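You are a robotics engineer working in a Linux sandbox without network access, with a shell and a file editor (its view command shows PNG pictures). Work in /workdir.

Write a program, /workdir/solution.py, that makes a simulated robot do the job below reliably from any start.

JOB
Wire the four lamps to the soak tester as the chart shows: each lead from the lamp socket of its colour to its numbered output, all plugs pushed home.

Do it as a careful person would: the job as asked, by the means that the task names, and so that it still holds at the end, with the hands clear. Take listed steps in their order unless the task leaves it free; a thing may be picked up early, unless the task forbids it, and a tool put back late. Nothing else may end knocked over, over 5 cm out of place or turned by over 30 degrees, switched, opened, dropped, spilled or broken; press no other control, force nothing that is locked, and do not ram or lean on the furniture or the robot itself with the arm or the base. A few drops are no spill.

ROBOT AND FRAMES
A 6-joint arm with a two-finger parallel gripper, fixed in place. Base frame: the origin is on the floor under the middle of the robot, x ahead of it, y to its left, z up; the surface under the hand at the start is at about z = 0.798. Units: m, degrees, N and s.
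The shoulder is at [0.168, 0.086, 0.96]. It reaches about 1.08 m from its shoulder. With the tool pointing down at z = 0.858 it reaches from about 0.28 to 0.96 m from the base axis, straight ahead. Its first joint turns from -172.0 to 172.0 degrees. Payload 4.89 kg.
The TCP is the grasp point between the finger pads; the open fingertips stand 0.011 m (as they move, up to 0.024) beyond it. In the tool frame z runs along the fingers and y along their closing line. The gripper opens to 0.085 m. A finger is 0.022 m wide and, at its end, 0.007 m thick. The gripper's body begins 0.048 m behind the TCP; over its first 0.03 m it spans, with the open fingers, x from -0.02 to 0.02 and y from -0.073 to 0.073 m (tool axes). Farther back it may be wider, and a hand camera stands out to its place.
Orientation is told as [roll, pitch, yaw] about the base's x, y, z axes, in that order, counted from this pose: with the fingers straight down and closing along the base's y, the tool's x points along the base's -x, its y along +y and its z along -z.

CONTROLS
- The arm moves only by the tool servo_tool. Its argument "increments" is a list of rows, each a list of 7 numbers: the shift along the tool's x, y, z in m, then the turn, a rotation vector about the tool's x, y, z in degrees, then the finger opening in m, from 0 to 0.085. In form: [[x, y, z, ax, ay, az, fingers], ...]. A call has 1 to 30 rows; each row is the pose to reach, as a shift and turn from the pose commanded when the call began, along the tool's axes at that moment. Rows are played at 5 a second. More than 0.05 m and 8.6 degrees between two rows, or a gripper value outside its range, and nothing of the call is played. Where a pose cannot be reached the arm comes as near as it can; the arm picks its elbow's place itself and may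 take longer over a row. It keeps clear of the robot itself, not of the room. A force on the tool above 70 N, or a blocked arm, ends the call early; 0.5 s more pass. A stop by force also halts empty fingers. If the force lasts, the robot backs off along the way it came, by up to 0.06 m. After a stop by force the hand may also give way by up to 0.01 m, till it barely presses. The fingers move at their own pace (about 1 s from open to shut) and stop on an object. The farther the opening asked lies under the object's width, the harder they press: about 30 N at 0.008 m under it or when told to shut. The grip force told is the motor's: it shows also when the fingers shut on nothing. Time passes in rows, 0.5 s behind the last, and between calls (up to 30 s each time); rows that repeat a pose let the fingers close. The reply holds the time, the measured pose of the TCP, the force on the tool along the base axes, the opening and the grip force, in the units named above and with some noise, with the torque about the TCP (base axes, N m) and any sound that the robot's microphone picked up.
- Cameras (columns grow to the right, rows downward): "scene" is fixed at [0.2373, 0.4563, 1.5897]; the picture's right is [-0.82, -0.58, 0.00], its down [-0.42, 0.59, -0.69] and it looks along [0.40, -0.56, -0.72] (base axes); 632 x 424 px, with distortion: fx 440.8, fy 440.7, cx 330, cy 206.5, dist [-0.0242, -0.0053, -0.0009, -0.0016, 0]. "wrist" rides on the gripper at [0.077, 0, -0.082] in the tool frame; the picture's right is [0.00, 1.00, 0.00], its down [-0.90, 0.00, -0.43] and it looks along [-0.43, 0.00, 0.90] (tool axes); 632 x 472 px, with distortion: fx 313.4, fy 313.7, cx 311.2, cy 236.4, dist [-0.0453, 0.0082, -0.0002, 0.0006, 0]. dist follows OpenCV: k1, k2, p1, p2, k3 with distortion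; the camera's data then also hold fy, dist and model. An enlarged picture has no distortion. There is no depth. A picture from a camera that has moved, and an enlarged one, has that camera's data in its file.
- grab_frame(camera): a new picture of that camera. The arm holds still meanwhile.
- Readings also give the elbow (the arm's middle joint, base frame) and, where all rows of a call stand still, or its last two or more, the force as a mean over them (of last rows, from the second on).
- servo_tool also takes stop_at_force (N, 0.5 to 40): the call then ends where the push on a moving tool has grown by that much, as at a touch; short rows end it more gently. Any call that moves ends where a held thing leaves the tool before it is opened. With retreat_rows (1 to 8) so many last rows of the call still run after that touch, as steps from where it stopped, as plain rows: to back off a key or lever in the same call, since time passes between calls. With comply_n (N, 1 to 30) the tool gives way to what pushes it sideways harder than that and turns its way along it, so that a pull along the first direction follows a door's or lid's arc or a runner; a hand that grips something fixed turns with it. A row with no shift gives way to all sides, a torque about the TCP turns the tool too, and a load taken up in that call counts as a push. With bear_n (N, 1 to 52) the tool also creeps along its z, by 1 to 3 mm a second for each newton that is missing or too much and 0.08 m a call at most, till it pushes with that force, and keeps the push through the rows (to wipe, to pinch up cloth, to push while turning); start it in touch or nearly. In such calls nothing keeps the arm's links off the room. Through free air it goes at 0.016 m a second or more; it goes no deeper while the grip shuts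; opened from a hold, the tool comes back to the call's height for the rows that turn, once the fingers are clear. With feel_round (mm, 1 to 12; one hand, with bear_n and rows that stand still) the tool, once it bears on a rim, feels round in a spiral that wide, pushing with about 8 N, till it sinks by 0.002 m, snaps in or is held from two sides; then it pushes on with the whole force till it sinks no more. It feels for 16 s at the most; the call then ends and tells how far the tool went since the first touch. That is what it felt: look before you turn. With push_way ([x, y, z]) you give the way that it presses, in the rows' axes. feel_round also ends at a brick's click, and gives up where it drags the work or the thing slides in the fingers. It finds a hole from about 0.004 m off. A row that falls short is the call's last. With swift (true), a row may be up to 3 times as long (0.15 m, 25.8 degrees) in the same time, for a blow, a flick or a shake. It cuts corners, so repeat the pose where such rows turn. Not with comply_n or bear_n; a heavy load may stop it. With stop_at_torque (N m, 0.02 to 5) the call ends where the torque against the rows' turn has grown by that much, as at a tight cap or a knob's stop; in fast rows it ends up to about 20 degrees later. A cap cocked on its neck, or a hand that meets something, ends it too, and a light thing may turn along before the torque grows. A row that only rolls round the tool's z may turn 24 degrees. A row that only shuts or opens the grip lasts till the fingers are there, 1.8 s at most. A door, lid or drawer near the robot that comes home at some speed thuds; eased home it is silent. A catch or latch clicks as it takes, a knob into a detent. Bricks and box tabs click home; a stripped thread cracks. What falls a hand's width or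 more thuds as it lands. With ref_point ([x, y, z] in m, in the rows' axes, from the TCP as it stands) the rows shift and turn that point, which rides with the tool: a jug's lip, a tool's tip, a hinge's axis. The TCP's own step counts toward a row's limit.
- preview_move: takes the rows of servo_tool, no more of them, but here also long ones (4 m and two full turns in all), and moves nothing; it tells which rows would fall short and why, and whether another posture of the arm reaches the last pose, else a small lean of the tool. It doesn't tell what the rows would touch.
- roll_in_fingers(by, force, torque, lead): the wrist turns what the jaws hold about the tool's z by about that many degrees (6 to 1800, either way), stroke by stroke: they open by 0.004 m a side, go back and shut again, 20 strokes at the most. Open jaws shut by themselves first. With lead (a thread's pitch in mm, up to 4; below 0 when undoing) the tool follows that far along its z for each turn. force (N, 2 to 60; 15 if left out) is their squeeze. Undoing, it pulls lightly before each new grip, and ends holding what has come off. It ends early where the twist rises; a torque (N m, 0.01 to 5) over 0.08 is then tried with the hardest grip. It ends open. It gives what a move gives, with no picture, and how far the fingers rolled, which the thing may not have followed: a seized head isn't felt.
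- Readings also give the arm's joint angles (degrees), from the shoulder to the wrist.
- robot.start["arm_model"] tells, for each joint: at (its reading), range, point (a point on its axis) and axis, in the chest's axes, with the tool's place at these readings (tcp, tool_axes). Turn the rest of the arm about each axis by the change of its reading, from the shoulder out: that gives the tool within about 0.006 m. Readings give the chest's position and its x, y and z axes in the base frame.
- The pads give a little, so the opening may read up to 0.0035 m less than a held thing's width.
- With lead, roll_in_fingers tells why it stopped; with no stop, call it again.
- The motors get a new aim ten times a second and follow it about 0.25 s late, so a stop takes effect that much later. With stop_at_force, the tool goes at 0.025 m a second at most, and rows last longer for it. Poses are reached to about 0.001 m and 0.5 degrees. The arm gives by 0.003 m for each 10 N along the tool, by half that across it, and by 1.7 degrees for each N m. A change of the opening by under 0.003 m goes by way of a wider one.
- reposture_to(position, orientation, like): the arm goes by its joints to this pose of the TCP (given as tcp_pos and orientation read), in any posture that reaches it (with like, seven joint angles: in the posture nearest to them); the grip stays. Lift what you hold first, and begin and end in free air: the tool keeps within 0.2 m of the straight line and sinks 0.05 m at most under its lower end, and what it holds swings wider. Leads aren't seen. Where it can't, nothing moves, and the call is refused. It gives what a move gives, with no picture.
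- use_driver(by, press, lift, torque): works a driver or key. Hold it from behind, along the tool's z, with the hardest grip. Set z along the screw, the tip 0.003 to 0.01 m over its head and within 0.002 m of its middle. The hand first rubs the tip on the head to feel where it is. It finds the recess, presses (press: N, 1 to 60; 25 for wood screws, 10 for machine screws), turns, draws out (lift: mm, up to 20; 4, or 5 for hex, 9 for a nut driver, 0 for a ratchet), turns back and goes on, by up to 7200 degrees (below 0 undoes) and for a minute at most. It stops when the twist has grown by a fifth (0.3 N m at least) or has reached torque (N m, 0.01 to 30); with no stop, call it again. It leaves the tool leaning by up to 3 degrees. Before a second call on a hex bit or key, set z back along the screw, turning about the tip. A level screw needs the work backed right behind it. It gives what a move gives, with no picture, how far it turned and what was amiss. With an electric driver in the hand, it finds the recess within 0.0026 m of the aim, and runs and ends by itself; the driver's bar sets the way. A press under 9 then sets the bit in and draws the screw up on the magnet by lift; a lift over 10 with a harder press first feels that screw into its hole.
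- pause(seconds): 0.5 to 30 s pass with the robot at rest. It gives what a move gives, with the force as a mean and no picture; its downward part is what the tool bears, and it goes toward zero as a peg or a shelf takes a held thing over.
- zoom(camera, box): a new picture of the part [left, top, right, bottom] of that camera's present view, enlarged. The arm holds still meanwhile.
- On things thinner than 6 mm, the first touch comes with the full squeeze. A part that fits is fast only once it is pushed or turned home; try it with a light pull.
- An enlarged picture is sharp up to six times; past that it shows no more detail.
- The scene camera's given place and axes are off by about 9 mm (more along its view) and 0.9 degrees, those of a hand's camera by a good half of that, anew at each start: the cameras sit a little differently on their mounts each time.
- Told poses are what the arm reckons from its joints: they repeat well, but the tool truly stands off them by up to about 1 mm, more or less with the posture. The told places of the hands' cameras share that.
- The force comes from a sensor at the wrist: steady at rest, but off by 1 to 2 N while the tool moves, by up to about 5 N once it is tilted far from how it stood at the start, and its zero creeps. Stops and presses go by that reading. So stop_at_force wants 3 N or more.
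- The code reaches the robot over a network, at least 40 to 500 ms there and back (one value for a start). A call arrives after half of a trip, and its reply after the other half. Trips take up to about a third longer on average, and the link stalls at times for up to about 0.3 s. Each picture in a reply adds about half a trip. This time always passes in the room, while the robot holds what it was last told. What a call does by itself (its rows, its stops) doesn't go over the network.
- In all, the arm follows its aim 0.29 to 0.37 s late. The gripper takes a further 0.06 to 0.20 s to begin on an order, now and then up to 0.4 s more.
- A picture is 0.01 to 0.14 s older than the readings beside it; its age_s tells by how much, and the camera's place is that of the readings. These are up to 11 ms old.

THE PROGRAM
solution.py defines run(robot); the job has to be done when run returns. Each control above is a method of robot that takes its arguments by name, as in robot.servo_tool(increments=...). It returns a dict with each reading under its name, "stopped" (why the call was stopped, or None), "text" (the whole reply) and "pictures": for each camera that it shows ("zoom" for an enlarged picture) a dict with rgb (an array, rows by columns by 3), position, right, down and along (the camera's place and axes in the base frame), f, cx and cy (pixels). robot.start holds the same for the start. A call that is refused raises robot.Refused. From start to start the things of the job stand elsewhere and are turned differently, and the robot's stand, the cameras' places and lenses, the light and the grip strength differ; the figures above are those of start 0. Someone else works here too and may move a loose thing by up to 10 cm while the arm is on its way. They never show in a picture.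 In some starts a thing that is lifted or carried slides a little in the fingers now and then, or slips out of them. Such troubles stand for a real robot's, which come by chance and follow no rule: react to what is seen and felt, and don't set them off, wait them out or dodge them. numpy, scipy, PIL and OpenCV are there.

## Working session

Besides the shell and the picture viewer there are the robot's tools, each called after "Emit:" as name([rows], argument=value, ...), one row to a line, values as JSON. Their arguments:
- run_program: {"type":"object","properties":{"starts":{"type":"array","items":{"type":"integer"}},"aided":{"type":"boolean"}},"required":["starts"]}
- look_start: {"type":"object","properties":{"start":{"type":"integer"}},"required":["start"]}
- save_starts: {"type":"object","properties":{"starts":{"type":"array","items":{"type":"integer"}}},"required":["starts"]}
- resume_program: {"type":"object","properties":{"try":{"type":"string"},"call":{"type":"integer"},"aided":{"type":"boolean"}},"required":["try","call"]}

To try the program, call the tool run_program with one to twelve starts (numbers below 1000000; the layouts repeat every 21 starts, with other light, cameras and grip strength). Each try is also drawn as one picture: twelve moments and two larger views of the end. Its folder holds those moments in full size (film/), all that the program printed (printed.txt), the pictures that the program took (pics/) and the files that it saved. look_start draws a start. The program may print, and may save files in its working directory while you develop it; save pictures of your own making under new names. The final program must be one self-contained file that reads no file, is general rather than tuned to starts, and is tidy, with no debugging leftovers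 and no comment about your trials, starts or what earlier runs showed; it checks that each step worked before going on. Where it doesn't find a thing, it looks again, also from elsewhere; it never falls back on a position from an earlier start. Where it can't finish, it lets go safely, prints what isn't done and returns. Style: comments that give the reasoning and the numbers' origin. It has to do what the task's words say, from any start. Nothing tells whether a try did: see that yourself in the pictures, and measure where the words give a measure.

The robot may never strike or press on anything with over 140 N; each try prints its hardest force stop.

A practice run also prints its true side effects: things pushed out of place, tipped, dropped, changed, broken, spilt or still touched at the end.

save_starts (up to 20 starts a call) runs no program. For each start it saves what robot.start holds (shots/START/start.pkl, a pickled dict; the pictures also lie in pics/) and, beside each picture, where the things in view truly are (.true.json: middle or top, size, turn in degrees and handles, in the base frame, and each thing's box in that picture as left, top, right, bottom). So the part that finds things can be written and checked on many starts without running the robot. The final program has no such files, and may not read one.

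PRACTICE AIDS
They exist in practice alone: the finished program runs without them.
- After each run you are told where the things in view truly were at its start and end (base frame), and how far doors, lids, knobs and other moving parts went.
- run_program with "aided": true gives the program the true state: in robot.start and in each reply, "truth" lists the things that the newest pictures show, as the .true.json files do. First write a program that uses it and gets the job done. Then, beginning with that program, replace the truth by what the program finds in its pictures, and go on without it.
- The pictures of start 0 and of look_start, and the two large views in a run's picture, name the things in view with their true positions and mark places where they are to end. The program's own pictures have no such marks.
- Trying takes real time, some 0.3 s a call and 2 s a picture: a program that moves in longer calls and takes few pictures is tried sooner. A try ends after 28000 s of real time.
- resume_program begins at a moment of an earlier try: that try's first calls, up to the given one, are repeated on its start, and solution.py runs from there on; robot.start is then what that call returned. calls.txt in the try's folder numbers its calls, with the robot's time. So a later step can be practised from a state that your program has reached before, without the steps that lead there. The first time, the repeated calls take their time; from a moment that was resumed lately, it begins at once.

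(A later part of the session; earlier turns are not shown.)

```bash
cd /workdir && sed -n 330,650p src/g_job.py
```

```text
        def leaning(degrees):
            return turn(np.cross(UP, heading) * degrees) @ final

        # With the plug's back leaning 30 degrees, the cord falls clear of the hand, and the
        # free plug hangs in the camera's view, about this far from the held one.
        hang = 0.058 * heading - 0.21 * UP
        if not self.hoist(np.r_[(target - hang)[:2], fixture.pose[2] + self.CARRY_Z], leaning(30)):
            raise Trouble("no clear way to lift the lead")
        arm.rest(8.0)  # the swing takes this long to die away
        if not self.has_plug():
            raise Trouble("the plug has slipped")
        down = target + (PLUG_HALF + PIN - 0.003) * UP - self.hanging(self.colour(socket), hang)
        arm.glide([down + 0.02 * UP, down], centre, step=0.012)
        # The hand then circles down about the standing plug, which tips over after it.  On a
        # wider circle the cord would drag the plug along; on a tighter one it would push it away.
        end = fixture.sockets[socket] + 0.06 * UP
        first = unit(down - target)
        sweep = turn_of(turn_onto(first, unit(end - target)))
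        self.go([(target + radius * turn(sweep * share) @ first, leaning(lean))
                 for share, radius, lean in ((0.25, 0.197, 30), (0.5, 0.187, 30), (0.75, 0.193, 15))]
                + [(end, final)], centre, step=0.02)

    def hoist(self, above, r, then=()):
        """Raise the held lead until it hangs free, and take it across to a place from which the
        stations `then` can be followed.  False if there is no such way."""
        arm, fixture, centre = self.arm, self.fixture, self.held.centre
        start, end = (arm.aim_p + 0.03 * UP, arm.aim_r), (above - r @ centre, r)
        q, q_end = arm.joints_along([start]), arm.model.solve(*end)
        if q is None or q_end is None or not self.bench.passable(arm.rows(then, start=end), q_end, 0.001):
            return False
        y, z = fixture.local(arm.aim_p)[1], fixture.local(above)[2]
        for x in (-0.09, -0.04, 0.02, 0.08):
            for inward in (0.0, 0.5, 1.0):  # it must hang before it comes to the board's edge
                top = fixture.at([x, y - inward * (y - np.clip(y, -0.29, 0.29)), z])
                rising = arm.swing(top - r @ centre, r, start, q[0])
                if rising and self.bench.clear([start, *rising, end]):
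                    arm.move([(*start, 0.015), *rising], step=0.03)
                    arm.glide([above], centre)
                    return True
        return False

    def hanging(self, colour, hang):
        """Where the free plug hangs, from the held one; `hang` if it is not to be seen."""
        held = self.held.placed(self.arm.p, self.arm.r).centre
        view = self.camera.zoom(held + hang, 0.06)
        sockets = [self.bench.plug_in(socket) for socket in range(16)]
        for pixel, half_width in sorted(thick_spots(view, colour), key=lambda spot: -spot[1]):
            ray = view.rays(pixel)[0]
            guess = view.p + ray * (held[2] + hang[2] - view.p[2]) / ray[2]
            if (0.7 < half_width / (PLUG_R * view.scale(guess)) < 1.3 and not in_line(view, ray, sockets)
                    and np.linalg.norm(guess - held - hang) < 0.05):
                plug = fit_plug([view], colour, Plug(guess, -UP), reach=0.005, slack=(0.004, 5.0))
                return (plug.centre if plug.support > 0.6 else guess) - held
        return hang

    def carry_to(self, socket, anchor):
        """Take the second end to its socket, over the arches of the leads already there."""
        arm, r = self.arm, self.plugging_axes(socket)
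        here, mouth = self.held.placed(arm.aim_p, arm.aim_r).centre, self.fixture.sockets[socket]
        slack = here + 0.03 * UP + 0.015 * level(self.fixture.sockets[anchor] - here)
        top = mouth + 0.11 * UP - 0.03 * level(r[:, 2])
        self.go([(slack, arm.aim_r, 0.015), (top, r), (mouth + 0.07 * UP, r)], self.held.centre, step=0.025)

    # ---- plugging in

    def plugging_axes(self, socket):
        """Tool axes that get the held plug home, or else far enough in to stand for a fresh grip."""
        for depth in (PIN, 0.006):
            r = self.bench.plugging_axes(self.held, socket, depth)
            if r is not None:
                return r
        raise Trouble("the plug sits badly in the fingers")

    def line_up(self, socket):
        """Hover over the socket and measure the plug in the fingers.  Gives the socket's
        place, corrected sideways by the same picture, and the tool axes."""
        arm, mouth = self.arm, self.fixture.sockets[socket]
        for _ in range(4):
            r = self.plugging_axes(socket)
            arm.move([(mouth + 0.015 * UP, r)], self.held.tip, step=0.015, rest=2)
            view = self.camera.zoom(mouth + 0.022 * UP, 0.04)
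            seen = fit_held(view, self.colour(socket), self.held.placed(arm.p, arm.r)) if self.has_plug() else None
            if seen is None:
                raise Trouble("the plug is not seen between the pads")
            seen, across = seen.seen_from(arm.p, arm.r), np.cross([0, 1, 0], self.held.pin)
            depth, tilt = (seen.tip - self.held.tip) @ across, np.degrees(np.arcsin(seen.pin @ across))
            log("held: slide %.1f depth %.1f y %.1f tilt %.1f" % ((seen.tip - self.held.tip) @ self.held.pin * 1e3, depth * 1e3, seen.centre[1] * 1e3, tilt))  # DEV
            if abs(depth) < 0.0015 and abs(tilt) < 4:  # within the picture's doubt
                self.held = Plug(seen.centre - across * ((seen.centre - self.held.centre) @ across), self.held.pin)
                break
            self.held = Plug(seen.centre, seen.pin * [1, 0, 1])
        ring = find_ring(view, socket, mouth, 0.004)
        log("ring", None if ring is None else (ring - mouth) @ np.c_[level(r[:, 2]), r[:, 1]] * 1e3)  # DEV
        if ring is None:  # then the fingers' middle is the better guide
            self.held = Plug(self.held.centre * [1, 0, 1], self.held.pin)
            return mouth, r
        return mouth + r[:, 1] * ((ring - mouth) @ r[:, 1]), r

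    def push(self, mouth, r, depth):
        """Aim the pin this deep into a socket; gives the depth reached.  The arm yields by
        about 0.45 mm for each newton, so the aim sets the force."""
        arm = self.arm
        poses = arm.rows([(mouth - depth * UP, r)], self.held.tip, 0.003)
        if not arm.play(poses + poses[-1:] * 2) and not self.has_plug():
            raise Trouble(f"the plug left the fingers: {arm.stopped}")
        log("push", round(depth * 1e3, 1), (self.held.placed(arm.p, arm.r).tip - mouth) @ np.c_[level(r[:, 2]), r[:, 1], UP] * 1e3, arm.force)  # DEV
        return mouth[2] - self.held.placed(arm.p, arm.r).tip[2]

    def plug_in(self, socket):
        arm = self.arm
        mouth, r = self.line_up(socket)
        snaps = arm.sounds["snap"]
        # The picture tells least along the fingers' heading, so the pin tries that way first.
        for ahead, aside in ((0, 0), (2, 0), (-2, 0), (0, 2), (0, -2), (4, 0), (-4, 0),
                             (2, 2), (-2, -2), (2, -2), (-2, 2), (6, 0), (-6, 0)):
            aim = mouth + (ahead * level(r[:, 2]) + aside * r[:, 1]) * 1e-3
            lifted = np.r_[(arm.aim_p + arm.aim_r @ self.held.tip)[:2], mouth[2] + 0.003]
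            arm.move([(lifted, r), (aim + 0.003 * UP, r)], self.held.tip, step=0.008)
            # The socket's face stops the pin within 1 mm and its rim within 2.  Its mouth lets
            # the pin in under about 6 N, and the plug snaps home under about 12 N.
            if all(self.push(aim, r, depth) > least for depth, least in ((0.0045, 0.001), (0.007, 0.0022), (0.0155, 0.005))):
                break
        else:
            raise Trouble("the pin does not find the socket")
        if arm.sounds["snap"] == snaps:
            self.push(aim, r, 0.02)
        self.bench.seated.add(socket)
        depth = self.let_go(aim, r)
        if depth < PIN - 0.0012 or arm.sounds["snap"] == snaps:  # the fingertips may have been in the way
            self.attempt("Pressing a plug home", self.press_home, socket)
        if arm.sounds["snap"] == snaps:
            self.unplug(socket)
            raise Trouble("the plug does not snap home")

    def let_go(self, mouth, r):
        """Ease off, so that the opening hand does not spring, and leave the plug; gives its depth."""
        depth = self.push(mouth, r, mouth[2] - self.held.placed(self.arm.p, self.arm.r).tip[2] + 0.001)
        self.withdraw()
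        return depth

    def hold(self, socket, higher=0.0):
        """Take hold of the plug that stands in a socket."""
        arm, plug = self.arm, Plug(self.bench.plug_in(socket).along(-higher), -UP)
        for slant in (SLANT, 35, 30):
            r = self.bench.plugging_axes(Grip(plug, self.fixture.x, slant).held, socket)
            if r is not None:
                break
        else:
            raise Trouble("there is no room to take hold of the plug")
        grip = Grip(plug, -level(r[:, 2]), slant)
        arm.opening = grip.opening
        self.travel(*grip.backed(BACK_OFF))
        if not self.take(grip):
            if arm.width < PLUG_R:
                self.bench.seated.discard(socket)
            raise Trouble("the fingers found no plug in the socket")

    def press_home(self, socket):
        """Push a plug that stands in its socket to the end, with a grip 4 mm higher than usual."""
        self.hold(socket, 0.004)
        mouth, r = self.fixture.sockets[socket], self.arm.aim_r
        self.push(mouth, r, 0.018)  # 26 N if it is home already
        self.let_go(mouth, r)

    def unplug(self, socket):
        """Take hold of a seated plug and pull it out."""
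        arm = self.arm
        self.hold(socket)
        pops = arm.sounds["pop"]
        arm.play(arm.rows([(arm.aim_p + 0.025 * UP, arm.aim_r)], step=0.005))
        popped, arm.sounds["pop"] = arm.sounds["pop"] > pops, pops  # this pop is meant
        if not popped and not self.has_plug():
            self.held = None
            raise Trouble("the fingers slipped off the plug")
        self.bench.seated.discard(socket)

    # ---- mishaps

    def lying(self, place, heading):
        """The usual grip on a plug that lies flat, 1 mm over a place in the fixture's frame."""
        return Grip(Plug(self.fixture.at(place) + (PLUG_R + 0.001) * UP, self.fixture.heading(heading)), UP)

    def lay_out(self):
        """Lift the held lead clear and draw it out along a free lane of the table, to be gripped afresh."""
        arm, fixture = self.arm, self.fixture
        for lane in self.lanes:
            for heading in (0, 35, -35):
                grip = self.lying([0.13, lane, TABLE_Z], heading)
                # The free end touches down at about x = -0.14; from then on it is only ever pulled.
                down = [(grip.p - back * fixture.x + up * UP, grip.r) for back, up in ((0.2, 0.25), (0.07, 0.17), (0, 0.025))]
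                if self.hoist(fixture.at([-0.07, lane, self.CARRY_Z]), grip.r, down):
                    arm.rest(4.0)
                    self.go(down, step=0.02)
                    arm.feel(grip.p, grip.r, 4)
                    self.strayed = not self.has_anything()
                    return self.withdraw()
        self.set_down(fixture.local(arm.aim_p)[1])

    def set_down(self, y):
        """Lower the held plug onto the lamp nearest to this y, to be gripped afresh."""
        arm = self.arm
        place = [-0.095, min(STRIP_Y, key=lambda strip: abs(strip - y)), STRIP_Z]
        risen = (arm.aim_p + max(0.03, 0.1 - self.fixture.local(arm.aim_p)[2]) * UP, arm.aim_r)
        grips = [self.lying(place, heading) for heading in range(0, 360, 30)]
        for grip in sorted(grips, key=lambda grip: np.linalg.norm(turn_of(arm.aim_r.T @ grip.r))):
            stations = [risen, (grip.p + 0.07 * UP, grip.r), (grip.p + 0.025 * UP, grip.r)]
            if self.bench.clear(stations):
                arm.move(stations, step=0.025, rest=1)
                arm.feel(grip.p, grip.r, 4)
                break
        self.withdraw()

    def attempt(self, what, step, *arguments, put_down=None):
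        """Run a step.  After a mishap in it, tell so, `put_down` what the fingers still hold,
        and draw back for the next try."""
        try:
            step(*arguments)
            return True
        except self.mishaps as trouble:
            print(f"{what}: {trouble}.")
        self.arm.rest(0.5)
        holding = self.held is not None and self.has_anything()
        for tidy in filter(None, [holding and put_down, self.bench and self.withdraw]):
            try:
                tidy()
                break
            except self.mishaps as trouble:
                print(f"Letting go: {trouble}.")
        return False

    # ---- the order of work

    def first_end(self, output, anchor, tries):
        """Put a lead into the output, with its free end laid ready.  The lead is a loose one,
        or the one in socket `anchor`, whose free end cannot be had as it lies."""
        if anchor is None:
            self.fetch(output)
        else:
            self.unplug(anchor)
        self.strayed = True  # until it is in the socket or back on the table
        self.lay(output, tries)
        self.plug_in(output)
        self.strayed = output not in self.bench.seated

    def second_end(self, anchor, socket):
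        """Put the free end of the lead in socket `anchor` into its own socket."""
        found = (found for found in self.plugs_on_lamps(self.colour(socket), SOCKETS[anchor, 1])
                 if np.linalg.norm(found[0].centre - self.fixture.sockets[anchor]) < CORD_LENGTH)
        plug, views = next(found, (None, None))
        # A plug that lies among the sockets may have its cord round another.
        grip = plug and self.fixture.local(plug.centre)[0] < -0.035 and self.missed(plug) < 2 and self.best_grip(plug, socket)
        if not grip:
            self.stuck = True
            raise Trouble("the free end cannot be gripped where it lies")
        self.pick(grip, socket, views)
        self.carry_to(socket, anchor)
        self.plug_in(socket)

    def wire(self, output):
        """Connect one output to its lamp socket, from whatever state its lead is in."""
        lamp, seated, what = self.wiring[output], self.bench.seated, f"Output {output - 7}"
        layings, fumbles, self.stuck = 0, 0, False
        while self.arm.time < self.TIME_LIMIT:
            if self.arm.sounds.pop("pop", 0):  # some plug was pulled out by its cord
                self.attempt("Checking the plugs", self.inspect)
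            anchor = next((socket for socket in (output, lamp) if socket in seated), None)
            if output in seated and lamp in seated:
                return
            if anchor is not None and not self.stuck and fumbles < 3:
                self.attempt(what, self.second_end, anchor, output + lamp - anchor,
                             put_down=functools.partial(self.set_down, SOCKETS[anchor, 1]))
                fumbles += 1
            elif layings < len(self.LANDINGS):
                self.attempt(what, self.first_end, output, anchor, layings, put_down=self.lay_out)
                layings, fumbles, self.stuck = layings + 1, 0, False
            else:
                return

    def inspect(self):
        """Look whether all plugs are still home.  One that is seen so from no side is pressed again."""
        doubtful = set(self.bench.seated)
        for heading, slant in ((0, 45), (-30, 40), (30, 40), (0, 28), (-60, 45), (60, 45)):
            for y in LAMP_Y:
                near = {socket for socket in doubtful if abs(SOCKETS[socket, 1] - y) < PITCH}
                if near:
                    view = self.picture(self.fixture.at([0.04, y, 0.025]), heading, slant, 0.27, 0.065)
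                    doubtful -= {s for s in near if stands_home(view, self.colour(s), self.fixture.sockets[s])}
                    log("inspect", heading, slant, y, near & doubtful)  # DEV
        for socket in doubtful:
            self.attempt("A plug that is not seen to be home", self.press_home, socket)

    def unwired(self):
        return [output for output, lamp in self.wiring.items() if not {output, lamp} <= self.bench.seated]

    def work(self):
        if not any(self.attempt("Finding the fixture and the chart", self.survey, aside) for aside in (0, 15, -15, 0)):
            return
        for _ in range(3):
            # From the last output to the first, so that the hand has the free ones to lean over.
            for output in sorted(self.unwired(), reverse=True):
                self.wire(output)
            checked = self.attempt("Checking the plugs", self.inspect) and not self.arm.sounds.pop("pop", 0)
            if checked and not self.unwired() or self.arm.time > self.TIME_LIMIT:
                break
        self.attempt("Leaving", self.aim, self.fixture.at([0.04, 0, 0]), 0, 30, 0.42)


def run(robot):
    job = Job(robot)
    job.work()
    if not job.wiring:
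        print("Not done: the lamp board or the chart could not be made out, so nothing was wired.")
    for output in job.unwired():
        lamp = job.wiring[output]
        print(f"Not done: lamp {'ABCD'[lamp // 2]}, {job.colour(lamp)} lead, to output {output - 7}.")
    if job.wiring and not job.unwired():
        print("All eight leads are plugged in as the chart shows.")
```

```bash
cd /workdir && cat src/c_view.py
```

```text
# ---------------------------------------------------------------- pictures

def colour_cast(picture):
    """A camera's tint, from the greys that make up most of the room."""
    pixels = cv2.GaussianBlur(np.asarray(picture["rgb"], np.float32), (0, 0), 1.5).reshape(-1, 3)
    grey = pixels.mean(1)
    plain = (grey > 70) & (pixels.max(1) < 245) & (np.ptp(pixels, axis=1) < 0.25 * grey)
    return np.median(pixels[plain] / grey[plain, None], axis=0) if plain.any() else np.ones(3)


class View:
    """A picture with its camera, in the base frame."""

    def __init__(self, picture, cast=np.ones(3), mount_error=np.zeros(6)):
        self.rgb = (np.asarray(picture["rgb"]) / cast).astype(np.float32)
        self.told_p = np.array(picture["position"], float)
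        self.told_r = Rotation.from_matrix(
            np.c_[picture["right"], picture["down"], picture["along"]]).as_matrix()
        self.f = np.array([picture["f"], picture.get("fy") or picture["f"]], float)
        self.centre = np.array([picture["cx"], picture["cy"]], float)
        self.dist = np.array(picture.get("dist", np.zeros(5)), float)
        self.size = np.array(self.rgb.shape[1::-1])
        self.maps = {}
        self.correct(mount_error)

    def correct(self, mount_error):
        """Apply the camera's shift (m) and turn (degrees) on its mount."""
        self.p = self.told_p + self.told_r @ mount_error[:3]
        self.r = self.told_r @ turn(mount_error[3:])

    def project(self, points):
        local = (np.asarray(points) - self.p) @ self.r
        # Points behind or far beside the camera are kept outside the picture.
        x, y = np.moveaxis(np.clip(local[..., :2] / np.maximum(local[..., 2:], 1e-6), -1.8, 1.8), -1, 0)
        k1, k2, p1, p2, k3 = self.dist
        r2 = x * x + y * y
        gain = 1 + r2 * (k1 + r2 * (k2 + r2 * k3))
        return self.centre + self.f * np.stack([x * gain + 2 * p1 * x * y + p2 * (r2 + 2 * x * x),
                                                y * gain + p1 * (r2 + 2 * y * y) + 2 * p2 * x * y], -1)

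    def rays(self, pixels):
        flat = (np.asarray(pixels, float).reshape(-1, 1, 2) - self.centre) / self.f
        flat = cv2.undistortPoints(flat, np.eye(3), self.dist).reshape(-1, 2)
        return unit(np.c_[flat, np.ones(len(flat))]) @ self.r.T

    def scale(self, point):
        """Pixels per metre at a point."""
        return self.f[0] / max((point - self.p) @ self.r[:, 2], 1e-3)

    def shows(self, points, border=3):
        pixels = self.project(points)
        return np.all((pixels > border) & (pixels < self.size - border), axis=-1)

    def map(self, name):
        """'grey' is the brightness.  'orange' and 'blue' tell how pure that colour
        is, whatever the light: about 0.4 on the leads, under 0.1 on the bench."""
        if name not in self.maps:
            red, green, blue = np.moveaxis(cv2.GaussianBlur(self.rgb, (0, 0), 0.6), -1, 0)
            light = np.minimum(red + green + blue + 25, 450)  # capped, for whitish highlights
            if name == "grey":
                self.maps[name] = (red + green + blue) / 3
            elif name == "orange":  # the second term rules out the clamps' red
                self.maps[name] = np.minimum(red - blue, 5 * (green - blue)) / light
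            else:
                self.maps[name] = (blue - red) / light
        return self.maps[name]

    def mask(self, colour, strictness=1.0):
        return (self.map(colour) > strictness * PURE[colour]).astype(np.uint8)

    def read(self, name, pixels, outside=np.nan):
        return map_coordinates(self.map(name), [pixels[..., 1], pixels[..., 0]], order=1, cval=outside)

    def sample(self, name, points, outside=np.nan):
        return self.read(name, self.project(points), outside)


PURE = {"orange": 0.24, "blue": 0.21}  # about half-way between a lead and its background
COLOURS = ("orange", "blue")  # of the lamp sockets, alternating from lamp A on


class Camera:
    """The hand camera."""

    def __init__(self, robot, arm):
        self.robot, self.arm = robot, arm
        picture = robot.start["pictures"]["wrist"]
        self.cast, self.mount_error = colour_cast(picture), np.zeros(6)
        self.lens = View(picture)  # moved into tool axes, it tells where things will appear
        self.lens.told_p, self.lens.told_r = arm.r.T @ (self.lens.p - arm.p), arm.r.T @ self.lens.r
        self.lens.correct(self.mount_error)

    def look(self):
        return View(self.robot.grab_frame(camera="wrist")["pictures"]["wrist"], self.cast, self.mount_error)

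    def zoom(self, point, radius):
        """An enlarged picture that shows at least this far round a point."""
        self.lens.correct(self.mount_error)
        local, size = self.arm.r.T @ (point - self.arm.p), self.lens.size
        share = np.clip(2 * radius * self.lens.scale(local) / size[1], 1 / 6, 1)  # sharp up to six times
        corner = np.clip(self.lens.project(local) - share * size / 2, 0, (1 - share) * size)
        reply = self.robot.zoom(camera="wrist", box=[int(v) for v in (*corner, *(corner + share * size))])
        return View(reply["pictures"]["zoom"], self.cast, self.mount_error)

    def pose_for(self, target, heading, slant, distance):
        """The tool pose that looks at a target along a heading, `slant` degrees off the
        vertical.  It appears 15 degrees above the picture's middle, clear of the fingers."""
        side = np.cross(UP, heading)
        rot = turn(side * (10.5 - slant)) @ np.c_[heading, side, UP] @ TOOL_DOWN
        eye = target + distance * turn(-side * slant) @ UP
        return eye - rot @ self.lens.p, rot


def falling_edge(profiles, offsets):
    """Where each profile falls most steeply, and by how much it falls there."""
    slope = -gaussian_filter1d(profiles, 2.0, axis=-1, order=1, mode="nearest")
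    index = np.arange(slope.shape[-1])
    near = np.abs(index - slope.argmax(-1)[..., None]) <= 6
    weight = np.clip(slope - 0.5 * slope.max(-1, keepdims=True), 0, None) * near
    return (weight * offsets).sum(-1) / (weight.sum(-1) + 1e-12), (slope * near).sum(-1)


# ---------------------------------------------------------------- the fixture

class Fixture:
    """The lamp board's place: its origin and its turn about the vertical."""

    def __init__(self, pose):
        self.pose = np.array(pose, float)  # x, y, z, degrees
        self.r = turn(UP * self.pose[3])
        self.x, self.y = self.r[:, 0], self.r[:, 1]
        self.sockets = self.at(SOCKETS)

    def at(self, local):
        return self.pose[:3] + np.asarray(local, float) @ self.r.T

    def local(self, points):
        return (np.asarray(points) - self.pose[:3]) @ self.r

    def heading(self, degrees):
        return self.r @ turn(UP * degrees)[:, 0]

    def height(self, points):
        """Height of the table or fixture under the points."""
        x, y, _ = np.moveaxis(self.local(points)[..., None, :], -1, 0)
        over = (x > SOLIDS[:, 0]) & (x < SOLIDS[:, 1]) & (y > SOLIDS[:, 2]) & (y < SOLIDS[:, 3])
        return self.pose[2] + np.where(over, SOLIDS[:, 4], TABLE_Z).max(-1)

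    def distance(self, points):
        """Distance of the points from table and fixture, below 0 inside."""
        x, y, z = np.moveaxis(self.local(points)[..., None, :], -1, 0)
        out = np.stack([np.maximum(SOLIDS[:, 0] - x, x - SOLIDS[:, 1]),
                        np.maximum(SOLIDS[:, 2] - y, y - SOLIDS[:, 3]), z - SOLIDS[:, 4]])
        return (np.linalg.norm(np.maximum(out, 0), axis=0) + np.minimum(out.max(0), 0)).min(-1)

    def resting_place(self, origin, ray, radius):
        """Where on a ray a round thing of this radius would lie."""
        far = (self.pose[2] + TABLE_Z + radius - origin[2]) / min(ray[2], -0.2)
        points = origin + np.linspace(0.3, 1, 150)[:, None] * far * ray
        down = points[:, 2] - radius <= self.height(points)
        return points[down.argmax() if down.any() else -1]


CIRCLE = np.array([[np.cos(a), np.sin(a), 0] for a in np.arange(48) * np.pi / 24])


def ring_profile(view, index, points):
    """A reading that is high on socket ring `index` and about 0.4 lower round it."""
    if index < 8:
        return view.sample(COLOURS[index % 2], points)
    return -0.4 * np.log(view.sample("grey", points) + 10)


def find_ring(view, index, guess, search):
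    """The centre of a socket's ring near the guess and in the plane of the guess,
    or None.  A third of the ring may be hidden."""
    radius = RING_R[index]
    grid = np.linspace(-search, search, 2 * int(search / 0.0015) + 3)
    tries = guess + np.array([[x, y, 0] for x in grid for y in grid])
    step = (ring_profile(view, index, tries[:, None] + CIRCLE[::2] * (radius - 0.002))
            - ring_profile(view, index, tries[:, None] + CIRCLE[::2] * (radius + 0.002)))
    centre = tries[np.clip(np.nan_to_num(step), -0.2, 0.2).mean(1).argmax()]
    offsets = np.linspace(-0.0025, 0.0025, 31)
    for _ in range(2):
        profiles = ring_profile(view, index, centre + CIRCLE[:, None] * (radius + offsets)[:, None])
        edge, fall = falling_edge(np.nan_to_num(profiles), offsets)
        good = (fall > 0.08) & np.isfinite(profiles).all(1)
        design = np.c_[CIRCLE[:, :2], np.ones(len(CIRCLE))]
        for limit in (0.0015, 0.0008, 0.0005):
            if good.sum() < 30:
                return None
            fit = np.linalg.lstsq(design[good], edge[good], rcond=None)[0]
            good &= np.abs(edge - design @ fit) < limit
        centre = centre + [fit[0], fit[1], 0]
    return centre if good.sum() >= 30 and abs(fit[2]) < 0.0012 else None


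def ring_spots(view, colour, height):
    """Where patches the size of a lamp socket's ring lie, taken to be at this height."""
    spots = [np.full(3, np.inf)]
    for strictness in (1.0, 0.7, 0.45):  # glare and blur make some rings pale
        _, _, stats, centres = cv2.connectedComponentsWithStats(view.mask(colour, strictness))
        for (_, _, width, tall, pixels), ray in zip(stats[1:], view.rays(centres)[1:]):
            place = view.p + ray * (height - view.p[2]) / min(ray[2], -0.1)
            area = pixels / view.scale(place) ** 2 * (ray @ view.r[:, 2]) / max(-ray[2], 0.1)
            # A ring's face measures 5.3 square centimetres.
            if (2.5e-4 < area < 12e-4 and pixels > 0.35 * width * tall
                    and np.linalg.norm(spots - place, axis=1).min() > 0.012):
                spots.append(place)
    return np.array(spots[1:]).reshape(-1, 3)


def find_fixture(view, height):
    """Look for the row of eight coloured rings in a picture.  Gives the fixture
    and how many rings agree.  `height` needs to be right to about 5 cm only."""
    spots = [ring_spots(view, colour, height) for colour in COLOURS]
    best = (0, 0.0, None)
    for orange in spots[0]:
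        for blue in spots[1]:
            gap = np.linalg.norm(orange - blue)
            if not 0.8 * PITCH < gap < 1.2 * PITCH:
                continue
            for first, second in [(i, i + s) for i in (0, 2, 4, 6) for s in (1, -1) if i + s >= 0]:
                columns, places = [first, second], [orange, blue]
                for column in sorted(set(range(8)) - {first, second}, key=lambda c: abs(c - first)):
                    slope, start = np.polyfit(columns, places, 1)
                    miss = np.linalg.norm(spots[column % 2] - start - slope * column, axis=1)
                    if miss.min() < 0.011:
                        columns.append(column)
                        places.append(spots[column % 2][miss.argmin()])
                if len(columns) < max(4, best[0]):
                    continue
                # The pitch as it appears tells the true height of the row.
                slope, start = np.polyfit(columns, places, 1)
                origin = view.p + (start + 3.5 * slope - view.p) * PITCH / np.linalg.norm(slope)
                fixture = Fixture([*origin, np.degrees(np.arctan2(slope[0], -slope[1]))])
                # The pale tester, not the dark board, must lie 8 cm behind the row.
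                between = np.array([[x, y + 0.03, 0.0048] for x in (0.075, 0.085) for y in COLUMN_Y[1:]])
                pale = np.mean(view.sample("grey", fixture.at(between), 0.0)
                               - view.sample("grey", fixture.at(between * [0.45, 1, 0]), 0.0))
                if (len(columns), pale) > best[:2] and pale > 15:
                    best = (len(columns), pale, fixture)
    return best[2], best[0]


def calibrate(views, fixture, mount_error):
    """Fit the fixture's place and the hand camera's mounting error to the socket
    rings in pictures from several sides.  Also gives the misfit in pixels."""
    fit = None
    for search in (0.012, 0.003):
        seen = []
        for view in views:
            view.correct(mount_error)
            rings = [(i, find_ring(view, i, fixture.sockets[i], search)) for i in range(16)]
            rings = [(i, view.project(ring)) for i, ring in rings if ring is not None]
            if len(rings) >= 4:
                seen.append((view, [i for i, _ in rings], np.array([pixel for _, pixel in rings])))
        if len(seen) < min(3, len(views)):
            raise Trouble("too few socket rings in view")

        def misfit(x):
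            sockets = Fixture(x[:4]).sockets
            parts = [0.2 * x[4:] / [0.005, 0.005, 0.005, 0.6, 0.6, 0.6]]  # the stated mounting errors
            for view, which, pixels in seen:
                view.correct(x[4:])
                parts.append((view.project(sockets[which]) - pixels).ravel())
            return np.concatenate(parts)

        fit = least_squares(misfit, np.r_[fixture.pose, mount_error], loss="soft_l1", f_scale=0.4,
                            x_scale=[1e-3] * 3 + [0.2] + [1e-3] * 3 + [0.2] * 3)
        fixture, mount_error = Fixture(fit.x[:4]), fit.x[4:]
    for view in views:
        view.correct(mount_error)
    return fixture, mount_error, float(np.median(np.abs(fit.fun[6:])))
```

```bash
cd /workdir && cat src/d_plug.py src/e_chart.py
```

```text
# ---------------------------------------------------------------- plugs in pictures

class Plug:
    """A plug's centre and the direction of its pin; `support` is the share of
    its outline that a picture confirmed."""

    def __init__(self, centre, pin, support=0.0):
        self.centre, self.pin, self.support = np.array(centre, float), unit(pin), support

    def along(self, distance):
        return self.centre + self.pin * distance

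    @property
    def tip(self):
        return self.along(PLUG_HALF + PIN)

    def seen_from(self, p, r):
        """The plug in the axes of a frame."""
        return Plug(r.T @ (self.centre - p), r.T @ self.pin, self.support)

    def placed(self, p, r):
        return Plug(p + r @ self.centre, r @ self.pin, self.support)


def outline(plug, eye):
    """Points on the outline of the plug's coloured part as seen from the eye, a
    direction along the outline and one out of it at each, and the part they are on."""
    sight = eye - plug.centre
    axial = sight @ plug.pin
    near = unit(sight - axial * plug.pin)
    side = np.cross(plug.pin, near)
    graze = np.arccos(min(0.9, PLUG_R / (sight @ near)))
    points, tangents, outward, parts = [], [], [], []
    for part, sign in enumerate((-1, 1)):
        out = near * np.cos(graze) + sign * side * np.sin(graze)
        for s in np.linspace(-0.85, 0.85, 16) * PLUG_HALF:
            points.append(plug.along(s) + PLUG_R * out)
            tangents.append(plug.pin), outward.append(out), parts.append(part)
    # At an end that faces the eye the far rim is the outline, less what the pin or
    # sleeve hides; at the other end it is the near rim.
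    for part, sign, hidden in ((2, 1, 0.0036), (3, -1, 0.0054)):
        facing = sign * axial > PLUG_HALF
        for lateral in np.linspace(-0.88, 0.88, 14):
            if not facing or abs(lateral) * PLUG_R > hidden:
                depth = np.sqrt(1 - lateral ** 2) * (-1 if facing else 1)
                points.append(plug.along(sign * PLUG_HALF) + PLUG_R * (near * depth + side * lateral))
                tangents.append(side * depth - near * lateral)
                outward.append(sign * plug.pin + 0.3 * (near * depth + side * lateral))
                parts.append(part)
    return np.array(points), np.array(tangents), np.array(outward), np.array(parts)


def fit_plug(views, colour, plug, reach=0.003, slack=(0.006, 12.0)):
    """Move a guess of the plug until its outline lies on the colour's edges in the
    pictures.  `reach` is how far edges are sought; `slack` (m, degrees) is the doubt
    in the guess, which holds what the pictures cannot tell."""
    first = plug
    sideways = unit(np.cross(plug.pin, np.eye(3)[np.abs(plug.pin).argmin()]))
    tilts = np.array([sideways, np.cross(plug.pin, sideways)])
    # Pictures from different postures disagree by up to 1 mm, and a white lamp eats into the
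    # outline.  So each may shift and widen it a little, unless it is the only one.
    own_doubts = [5e-4, 5e-4, 3e-4] if len(views) > 1 else [1e-6] * 3
    doubts = [slack[0]] * 3 + [np.radians(slack[1])] * 2 + own_doubts * len(views)
    prior, x = np.diag(1 / np.array(doubts)), np.zeros(len(doubts))
    for span in np.geomspace(reach, 0.0007, 6):
        plug = Plug(first.centre + x[:3], first.pin + x[3:5] @ tilts)
        design, errors, found, scatter = [], [], [], []
        for view, own in zip(views, np.eye(len(views))):
            points, tangents, outward, parts = outline(plug, view.p)
            pixels, scale = view.project(points), view.scale(plug.centre)
            normals = unit(view.project(points + 1e-4 * tangents) - pixels)[:, ::-1] * [1, -1]
            normals *= np.sign(((view.project(points + 1e-4 * outward) - pixels) * normals).sum(1))[:, None]
            offsets = np.linspace(-1, 1, 31) * max(span * scale, 3.0)
            own_rates = np.kron(own, np.c_[normals, np.ones(len(normals))]) * scale
            steps = (own_rates @ x[5:])[:, None] + offsets
            profiles = view.read(colour, pixels[:, None] + normals[:, None] * steps[..., None])
            edge, fall = falling_edge(np.nan_to_num(profiles), offsets)
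            good = (fall > 0.1) & np.isfinite(profiles).all(1) & (profiles[:, :16].max(1) > PURE[colour])
            lever = (points - plug.centre) @ plug.pin
            moves = [np.tile(axis, (len(points), 1)) for axis in np.eye(3)] + [np.outer(lever, t) for t in tilts]
            rates = np.array([((view.project(points + 1e-4 * m) - pixels) * normals).sum(1) / 1e-4 for m in moves]).T
            rates = np.c_[rates, own_rates]
            noise = 0.5 + 6e-5 * scale  # pixels: the grain, and the plug's rounded edges
            design.append(rates[good] / noise), errors.append(edge[good] / noise)
            scatter.append(np.full(good.sum(), max(1.0, 0.3 * span * scale / noise)))
            close = good & (np.abs(edge) < 2 * noise)
            found.append([close[parts == part].mean() for part in range(4)])
        design, errors, scatter = np.vstack(design), np.concatenate(errors), np.concatenate(scatter)
        step = np.zeros(len(x))
        for _ in range(4):
            weight = 1 / np.sqrt(1 + ((errors - design @ step) / scatter) ** 2) / scatter
            step = np.linalg.lstsq(np.vstack([design * weight[:, None], prior]),
                                   np.r_[errors * weight, -prior @ x], rcond=None)[0]
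        x = x + step
    return Plug(first.centre + x[:3], first.pin + x[3:5] @ tilts, float(np.mean(found)))


def fit_held(view, colour, plug):
    """The gripped plug, which may have slid or turned between the pads; None if it is not
    to be seen.  The pads shade its sides, so its two ends are used: their places tell the
    slide, their distance apart the depth, and the curves of their rims the tilt."""
    near = unit(np.cross(plug.pin, np.cross(view.p - plug.centre, plug.pin)))
    side = np.cross(plug.pin, near)
    steps = np.linspace(-0.032, 0.032, 321)
    line = plug.centre + PLUG_R * near + steps[:, None] * plug.pin
    purity = np.median([view.sample(colour, line + t * side, 0.0) for t in (-0.002, 0, 0.002)], axis=0)
    # In the hand's shadow the colour is less pure than in the open.
    runs, _ = label(purity > np.clip(0.5 * np.percentile(purity, 80), 0.08, 0.8 * PURE[colour]))
    body = steps[runs == 1 + np.bincount(runs, minlength=2)[1:].argmax()]
    if not 0.017 < len(body) * 2e-4 < 0.033:
        return None
    plug = Plug(plug.along(body.mean()), plug.pin)
    offsets = np.linspace(-0.002, 0.002, 61)
    flanks = [falling_edge(np.mean([view.sample(colour, plug.along(s) + sign * side * (PLUG_R + offsets[:, None]), 0.0)
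                                    for s in (-0.0118, 0.011, 0.0118)], axis=0), offsets)[0] for sign in (1, -1)]
    plug = Plug(plug.centre + side * (flanks[0] - flanks[1]) / 2, plug.pin)
    lateral = np.linspace(-0.85, 0.85, 11)[:, None]

    def rims(x):
        centre, pin = plug.along(x[0]) + x[1] * near, turn(side * x[2]) @ plug.pin
        arc = np.cross(side, pin) * np.sqrt(1 - lateral ** 2)
        # The colour seems to reach 0.2 mm past each end.  The eye sees the far rim of a face
        # that is turned to it; at the back, the foot of the sleeve (radius 4.75 mm) hides that.
        front, back = (centre + sign * (PLUG_HALF + 0.0002) * pin for sign in (1, -1))
        facing = (view.p - back) @ pin < 0
        return view.project(np.vstack([
            front + PLUG_R * (side * lateral - arc * np.sign((view.p - front) @ pin)),
            back + 0.00475 * side * lateral + (0.00475 * arc if facing else np.cross(side, pin) * np.sqrt(
                PLUG_R ** 2 - (0.00475 * lateral) ** 2))]))

    x, scale = np.zeros(3), view.scale(plug.centre)
    ahead = unit(view.project(plug.tip) - view.project(plug.centre)) * np.repeat([1, -1], 11)[:, None]
    for span in (0.004, 0.0015):
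        offsets = np.linspace(-span, span, 61) * scale
        edge, fall = falling_edge(view.read(colour, rims(x)[:, None] + ahead[:, None] * offsets[:, None], 0.0), offsets)
        seen = rims(x) + ahead * edge[:, None]
        x = least_squares(lambda x: np.r_[((rims(x) - seen) * ahead).sum(1) * (fall > 0.05) / (1.2e-4 * scale),
                                          x[1] / 0.003, x[2] / 8], x, loss="soft_l1", x_scale=[1e-3, 1e-3, 3]).x
    return Plug(plug.along(x[0]) + x[1] * near, turn(side * x[2]) @ plug.pin)


def likeness(view, colour, centres, pins):
    """How much the picture looks like a plug at each centre and pin direction:
    colour on the body and none beside it, a dark sleeve, then the cord.  1 is best."""
    side = unit(np.cross(pins, view.p - centres) + 1e-9)

    def spots(places):
        s, t = np.array(places).T[:, None, :, None] * 1e-3
        return centres[:, None] + pins[:, None] * s + side[:, None] * t

    def coloured(places):
        return np.clip(view.sample(colour, spots(places), 0.0) / PURE[colour] * 2 - 1.5, 0, 1)

    body = [(s, t) for s in (-10, -5, 0, 5, 10) for t in (-5.5, 0, 5.5)]
    beside = [(s, t) for s in (-9, 0, 9) for t in (-10, 10)] + [(19, -5), (19, 5), (20, 0)]
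    sleeve = [(-19, 0), (-21, 0)]
    dark = view.sample("grey", spots(sleeve), 255.0).mean(1) / (view.sample("grey", spots(body), 0.0).mean(1) + 1)
    cord = coloured([(-28, t) for t in (-3, -1.5, 0, 1.5, 3)]).max(1)
    return (0.6 * coloured(body).mean(1) - 0.5 * coloured(beside).mean(1) - 0.15 * coloured(sleeve).mean(1)
            + 0.3 * np.clip((0.8 - dark) / 0.3, 0, 1) + 0.1 * cord)


PIN_TRIES = np.array([[np.cos(a) * np.cos(dip), np.sin(a) * np.cos(dip), -np.sin(dip)]
                      for dip, count in ((0, 36), (0.5, 24), (1.0, 16), (1.4, 6), (-0.5, 16))
                      for a in np.arange(count) * 2 * np.pi / count])


def thick_spots(view, colour):
    """The middles of coloured patches thicker than a cord, and their half-widths."""
    depth = cv2.distanceTransform(view.mask(colour), cv2.DIST_L2, cv2.DIST_MASK_PRECISE)
    peaks = (depth >= cv2.dilate(depth, np.ones((7, 7))) - 0.5) & (depth >= 3.0)
    count, labels, _, centres = cv2.connectedComponentsWithStats(peaks.astype(np.uint8))
    return [(centres[i], float(depth[labels == i].max())) for i in range(1, count)]


def plug_at(views, colour, guesses):
    """The plug that best explains the pictures near one of the guessed centres, or None."""

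    def alike(centres, pins):
        return np.mean([likeness(view, colour, centres, pins) for view in views], axis=0)

    def best_of(places):
        centres, pins = np.repeat(places, len(PIN_TRIES), axis=0), np.tile(PIN_TRIES, (len(places), 1))
        scores = alike(centres, pins) - 0.06 * np.abs(pins[:, 2])  # of two that look alike, the flatter one
        return Plug(centres[scores.argmax()], pins[scores.argmax()], scores.max())

    pin = best_of(guesses).pin
    plug = best_of(np.array([c + pin * s for c in guesses for s in np.linspace(-0.006, 0.006, 7)]))
    if plug.support < 0.5:
        return None
    plug = fit_plug(views, colour, fit_plug(views, colour, plug))
    return plug if plug.support > 0.5 and alike(plug.centre[None], plug.pin[None])[0] > 0.62 else None


def in_line(view, ray, plugs, within=0.012):
    return any(np.linalg.norm(np.cross(plug.centre - view.p, ray)) < within for plug in plugs)


def find_plugs(view, colour, fixture, known=()):
    """The plugs of a colour that lie on or near the table and the fixture, but for the known ones."""
    plugs = []
    for pixel, half_width in sorted(thick_spots(view, colour), key=lambda spot: -spot[1]):
        ray = view.rays(pixel)[0]
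        rest = fixture.resting_place(view.p, ray, PLUG_R)
        ratio = half_width / (PLUG_R * view.scale(rest))
        if not 0.68 < ratio < 1.6 or in_line(view, ray, [*plugs, *known]):
            continue
        # One that looks too large for that place is nearer, held up by its cord.
        guesses = [rest] + [view.p + (rest - view.p) / ratio] * int(ratio > 1.08)
        plug = plug_at([view], colour, np.array(guesses))
        if plug is not None:
            plugs.append(plug)
    return plugs


def settle(plug, view, fixture):
    """One picture tells a plug's height and tilt poorly: seen square on, its rounded ends make it
    seem to dip by up to 16 degrees.  If it may be lying flat on the surface under it, it is taken to."""
    ray = unit(plug.centre - view.p)
    centre = fixture.resting_place(view.p, ray, PLUG_R)
    surface = fixture.height(centre)
    centre = view.p + ray * (surface + PLUG_R - view.p[2]) / ray[2]
    pin = unit(plug.pin - ray * plug.pin[2] / ray[2])
    distance = np.linalg.norm(centre - view.p)
    doubt = 1.2 / (2 * PLUG_R * view.scale(centre))  # a little over a pixel of the plug's width
    flat = np.all(fixture.height([centre + 0.006 * pin, centre - 0.008 * pin]) == surface)
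    near = np.linalg.norm(centre - plug.centre) < 0.003 + doubt * distance
    if flat and near and -0.3 - 4 * doubt < plug.pin[2] < 0.14 + 4 * doubt:
        return Plug(centre, pin, plug.support)
    return plug


def stands_home(view, colour, mouth):
    """Whether a plug is seen to be home in the socket.  Then its colour ends 26 mm over the
    socket and the black sleeve begins; a plug that has not snapped in stands 4 mm higher."""
    near = level(view.p - mouth)
    side = np.cross(UP, near)

    def spots(radius, heights):
        return np.array([mouth + radius * (near * np.cos(a) + side * np.sin(a)) + z * UP
                         for z in heights for a in (-0.5, 0.0, 0.5)])

    body, sleeve = spots(PLUG_R, (0.020, 0.022, 0.024)), spots(0.00475, (0.028, 0.0295))
    dark = view.sample("grey", sleeve, 255.0) < 0.75 * np.median(view.sample("grey", body, 0.0))
    return (np.mean(view.sample(colour, body, 0.0) > 0.8 * PURE[colour]) > 0.7
            and np.mean(dark & (view.sample(colour, sleeve, 1.0) < 0.8 * PURE[colour])) > 0.6)


# ---------------------------------------------------------------- cords in pictures

def cord_points(view, fixture, plugs):
    """Points of all that is coloured but these plugs, taken to be cords lying flat."""
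    mask = np.max([view.mask(colour, 0.8) for colour in COLOURS], axis=0)
    for plug in plugs:
        hull = cv2.convexHull(view.project(outline(plug, view.p)[0]).round().astype(np.int32))
        cv2.fillPoly(mask, [hull], 0)
        cv2.polylines(mask, [hull], True, 0, int(4 + 0.003 * view.scale(plug.centre)))
    step = max(1, int(0.001 * view.scale(view.p + 0.2 * view.r[:, 2])))
    pixels = np.argwhere(mask[::step, ::step])[:, ::-1] * step
    if not len(pixels):
        return np.zeros((0, 3))
    rays = view.rays(pixels)
    rays = rays[rays[:, 2] < -0.3]
    points = np.zeros_like(rays)
    for surface in fixture.pose[2] + np.array([TABLE_Z, RIM_Z, STRIP_Z]):  # the highest hit counts
        hits = view.p + rays * (surface + CORD_R - view.p[2]) / rays[:, 2:]
        lands = fixture.height(hits) > surface - 0.004
        points[lands] = hits[lands]
    return points


# ---------------------------------------------------------------- the chart

class Chart:
    """The wiring chart: an A3 card that stands on the table and leans back.  Its
    axes run to the right and up the card from the middle of its lower edge."""

    WIDTH, TALL, SLOPE = 0.42, 0.297, 56.0
    # Middles of its coloured fields, triangulated: lamp A orange, lamp A blue, lamp B ...
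    FIELDS = np.array([[u, 0.188 - 0.0413 * row, 0] for row in range(4) for u in (-0.027, 0.130)])

    def __init__(self, fixture, pose):
        self.origin = fixture.at([pose[0], pose[1], TABLE_Z])
        back = fixture.heading(pose[2])
        right = np.cross(back, UP)
        up = turn(right * self.SLOPE) @ back
        self.r = np.c_[right, up, np.cross(right, up)]

    def at(self, local):
        return self.origin + local @ self.r.T

    def distance(self, points):
        """Distance from the card and the room behind it."""
        u, v, front = np.moveaxis((points - self.origin) @ self.r, -1, 0)
        return np.linalg.norm(np.maximum([np.abs(u) - self.WIDTH / 2, v - self.TALL, front], 0), axis=0)


def find_chart(view, fixture):
    """The chart, and the rays to the middles of its eight fields."""
    pixels = np.zeros((8, 2))
    for first, colour in enumerate(COLOURS):
        shapes, _ = cv2.findContours(view.mask(colour, 0.7), cv2.RETR_EXTERNAL, cv2.CHAIN_APPROX_SIMPLE)
        fields = [cv2.moments(cv2.convexHull(shape)) for shape in shapes
                  if cv2.contourArea(shape) > max(150, 0.8 * cv2.contourArea(cv2.convexHull(shape)))]
        fields = sorted(fields, key=lambda m: -m["m00"])[:4]
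        if len(fields) < 4:
            raise Trouble("the chart's fields are not all in view")
        middles = np.array([[m["m10"] / m["m00"], m["m01"] / m["m00"]] for m in fields])
        pixels[first::2] = middles[np.argsort(-view.rays(middles)[:, 2])]
    fit = least_squares(lambda pose: (view.project(Chart(fixture, pose).at(Chart.FIELDS)) - pixels).ravel(),
                        [0.17, 0.0, 0.0], x_scale=[0.01, 0.01, 3.0])
    chart = Chart(fixture, fit.x)
    if np.abs(fit.fun).max() > 0.012 * view.scale(chart.origin):  # under a third of a row
        raise Trouble("the coloured fields in view do not form the chart")
    return chart, view.rays(pixels)


def figure(view, centre, right, up, half_width, half_height):
    """A flat patch of the world as seen from straight ahead, two pixels to the millimetre."""
    u, v = np.meshgrid(np.arange(-half_width, half_width, 5e-4), np.arange(half_height, -half_height, -5e-4))
    patch = view.sample("grey", centre + u[..., None] * right + v[..., None] * up, 0.0)
    return cv2.GaussianBlur(patch.astype(np.float32), (0, 0), 1.2)


def read_chart(chart_view, plate_view, fixture):
    """The chart, and for each lamp socket the tester's socket that it names.  The chart's
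    white figures are matched with the black ones on the plate behind the outputs."""
    chart, rays = find_chart(chart_view, fixture)
    right, up, normal = chart.r.T
    middles = chart_view.p + rays * ((chart.origin - chart_view.p) @ normal / (rays @ normal))[:, None]
    numbers = [figure(plate_view, fixture.at([0.108, y, 0.026]), -fixture.y, UP, 0.022, 0.023) for y in COLUMN_Y]
    match = np.zeros((8, 8))
    for size in (0.8, 0.87, 0.94, 1.01):  # the chart's figures are about a tenth smaller
        for lamp, middle in enumerate(middles):
            written = -figure(chart_view, middle, right * size, up * size, 0.015, 0.0165)
            match[lamp] = np.maximum(match[lamp], [cv2.matchTemplate(number, written, cv2.TM_CCOEFF_NORMED).max()
                                                   for number in numbers])
    _, outputs = linear_sum_assignment(-match)
    if match[range(8), outputs].min() < 0.7 or (match.argmax(1) != outputs).sum() > 1:
        raise Trouble("the chart's figures are not clear")
    return chart, [8 + int(output) for output in outputs]
```

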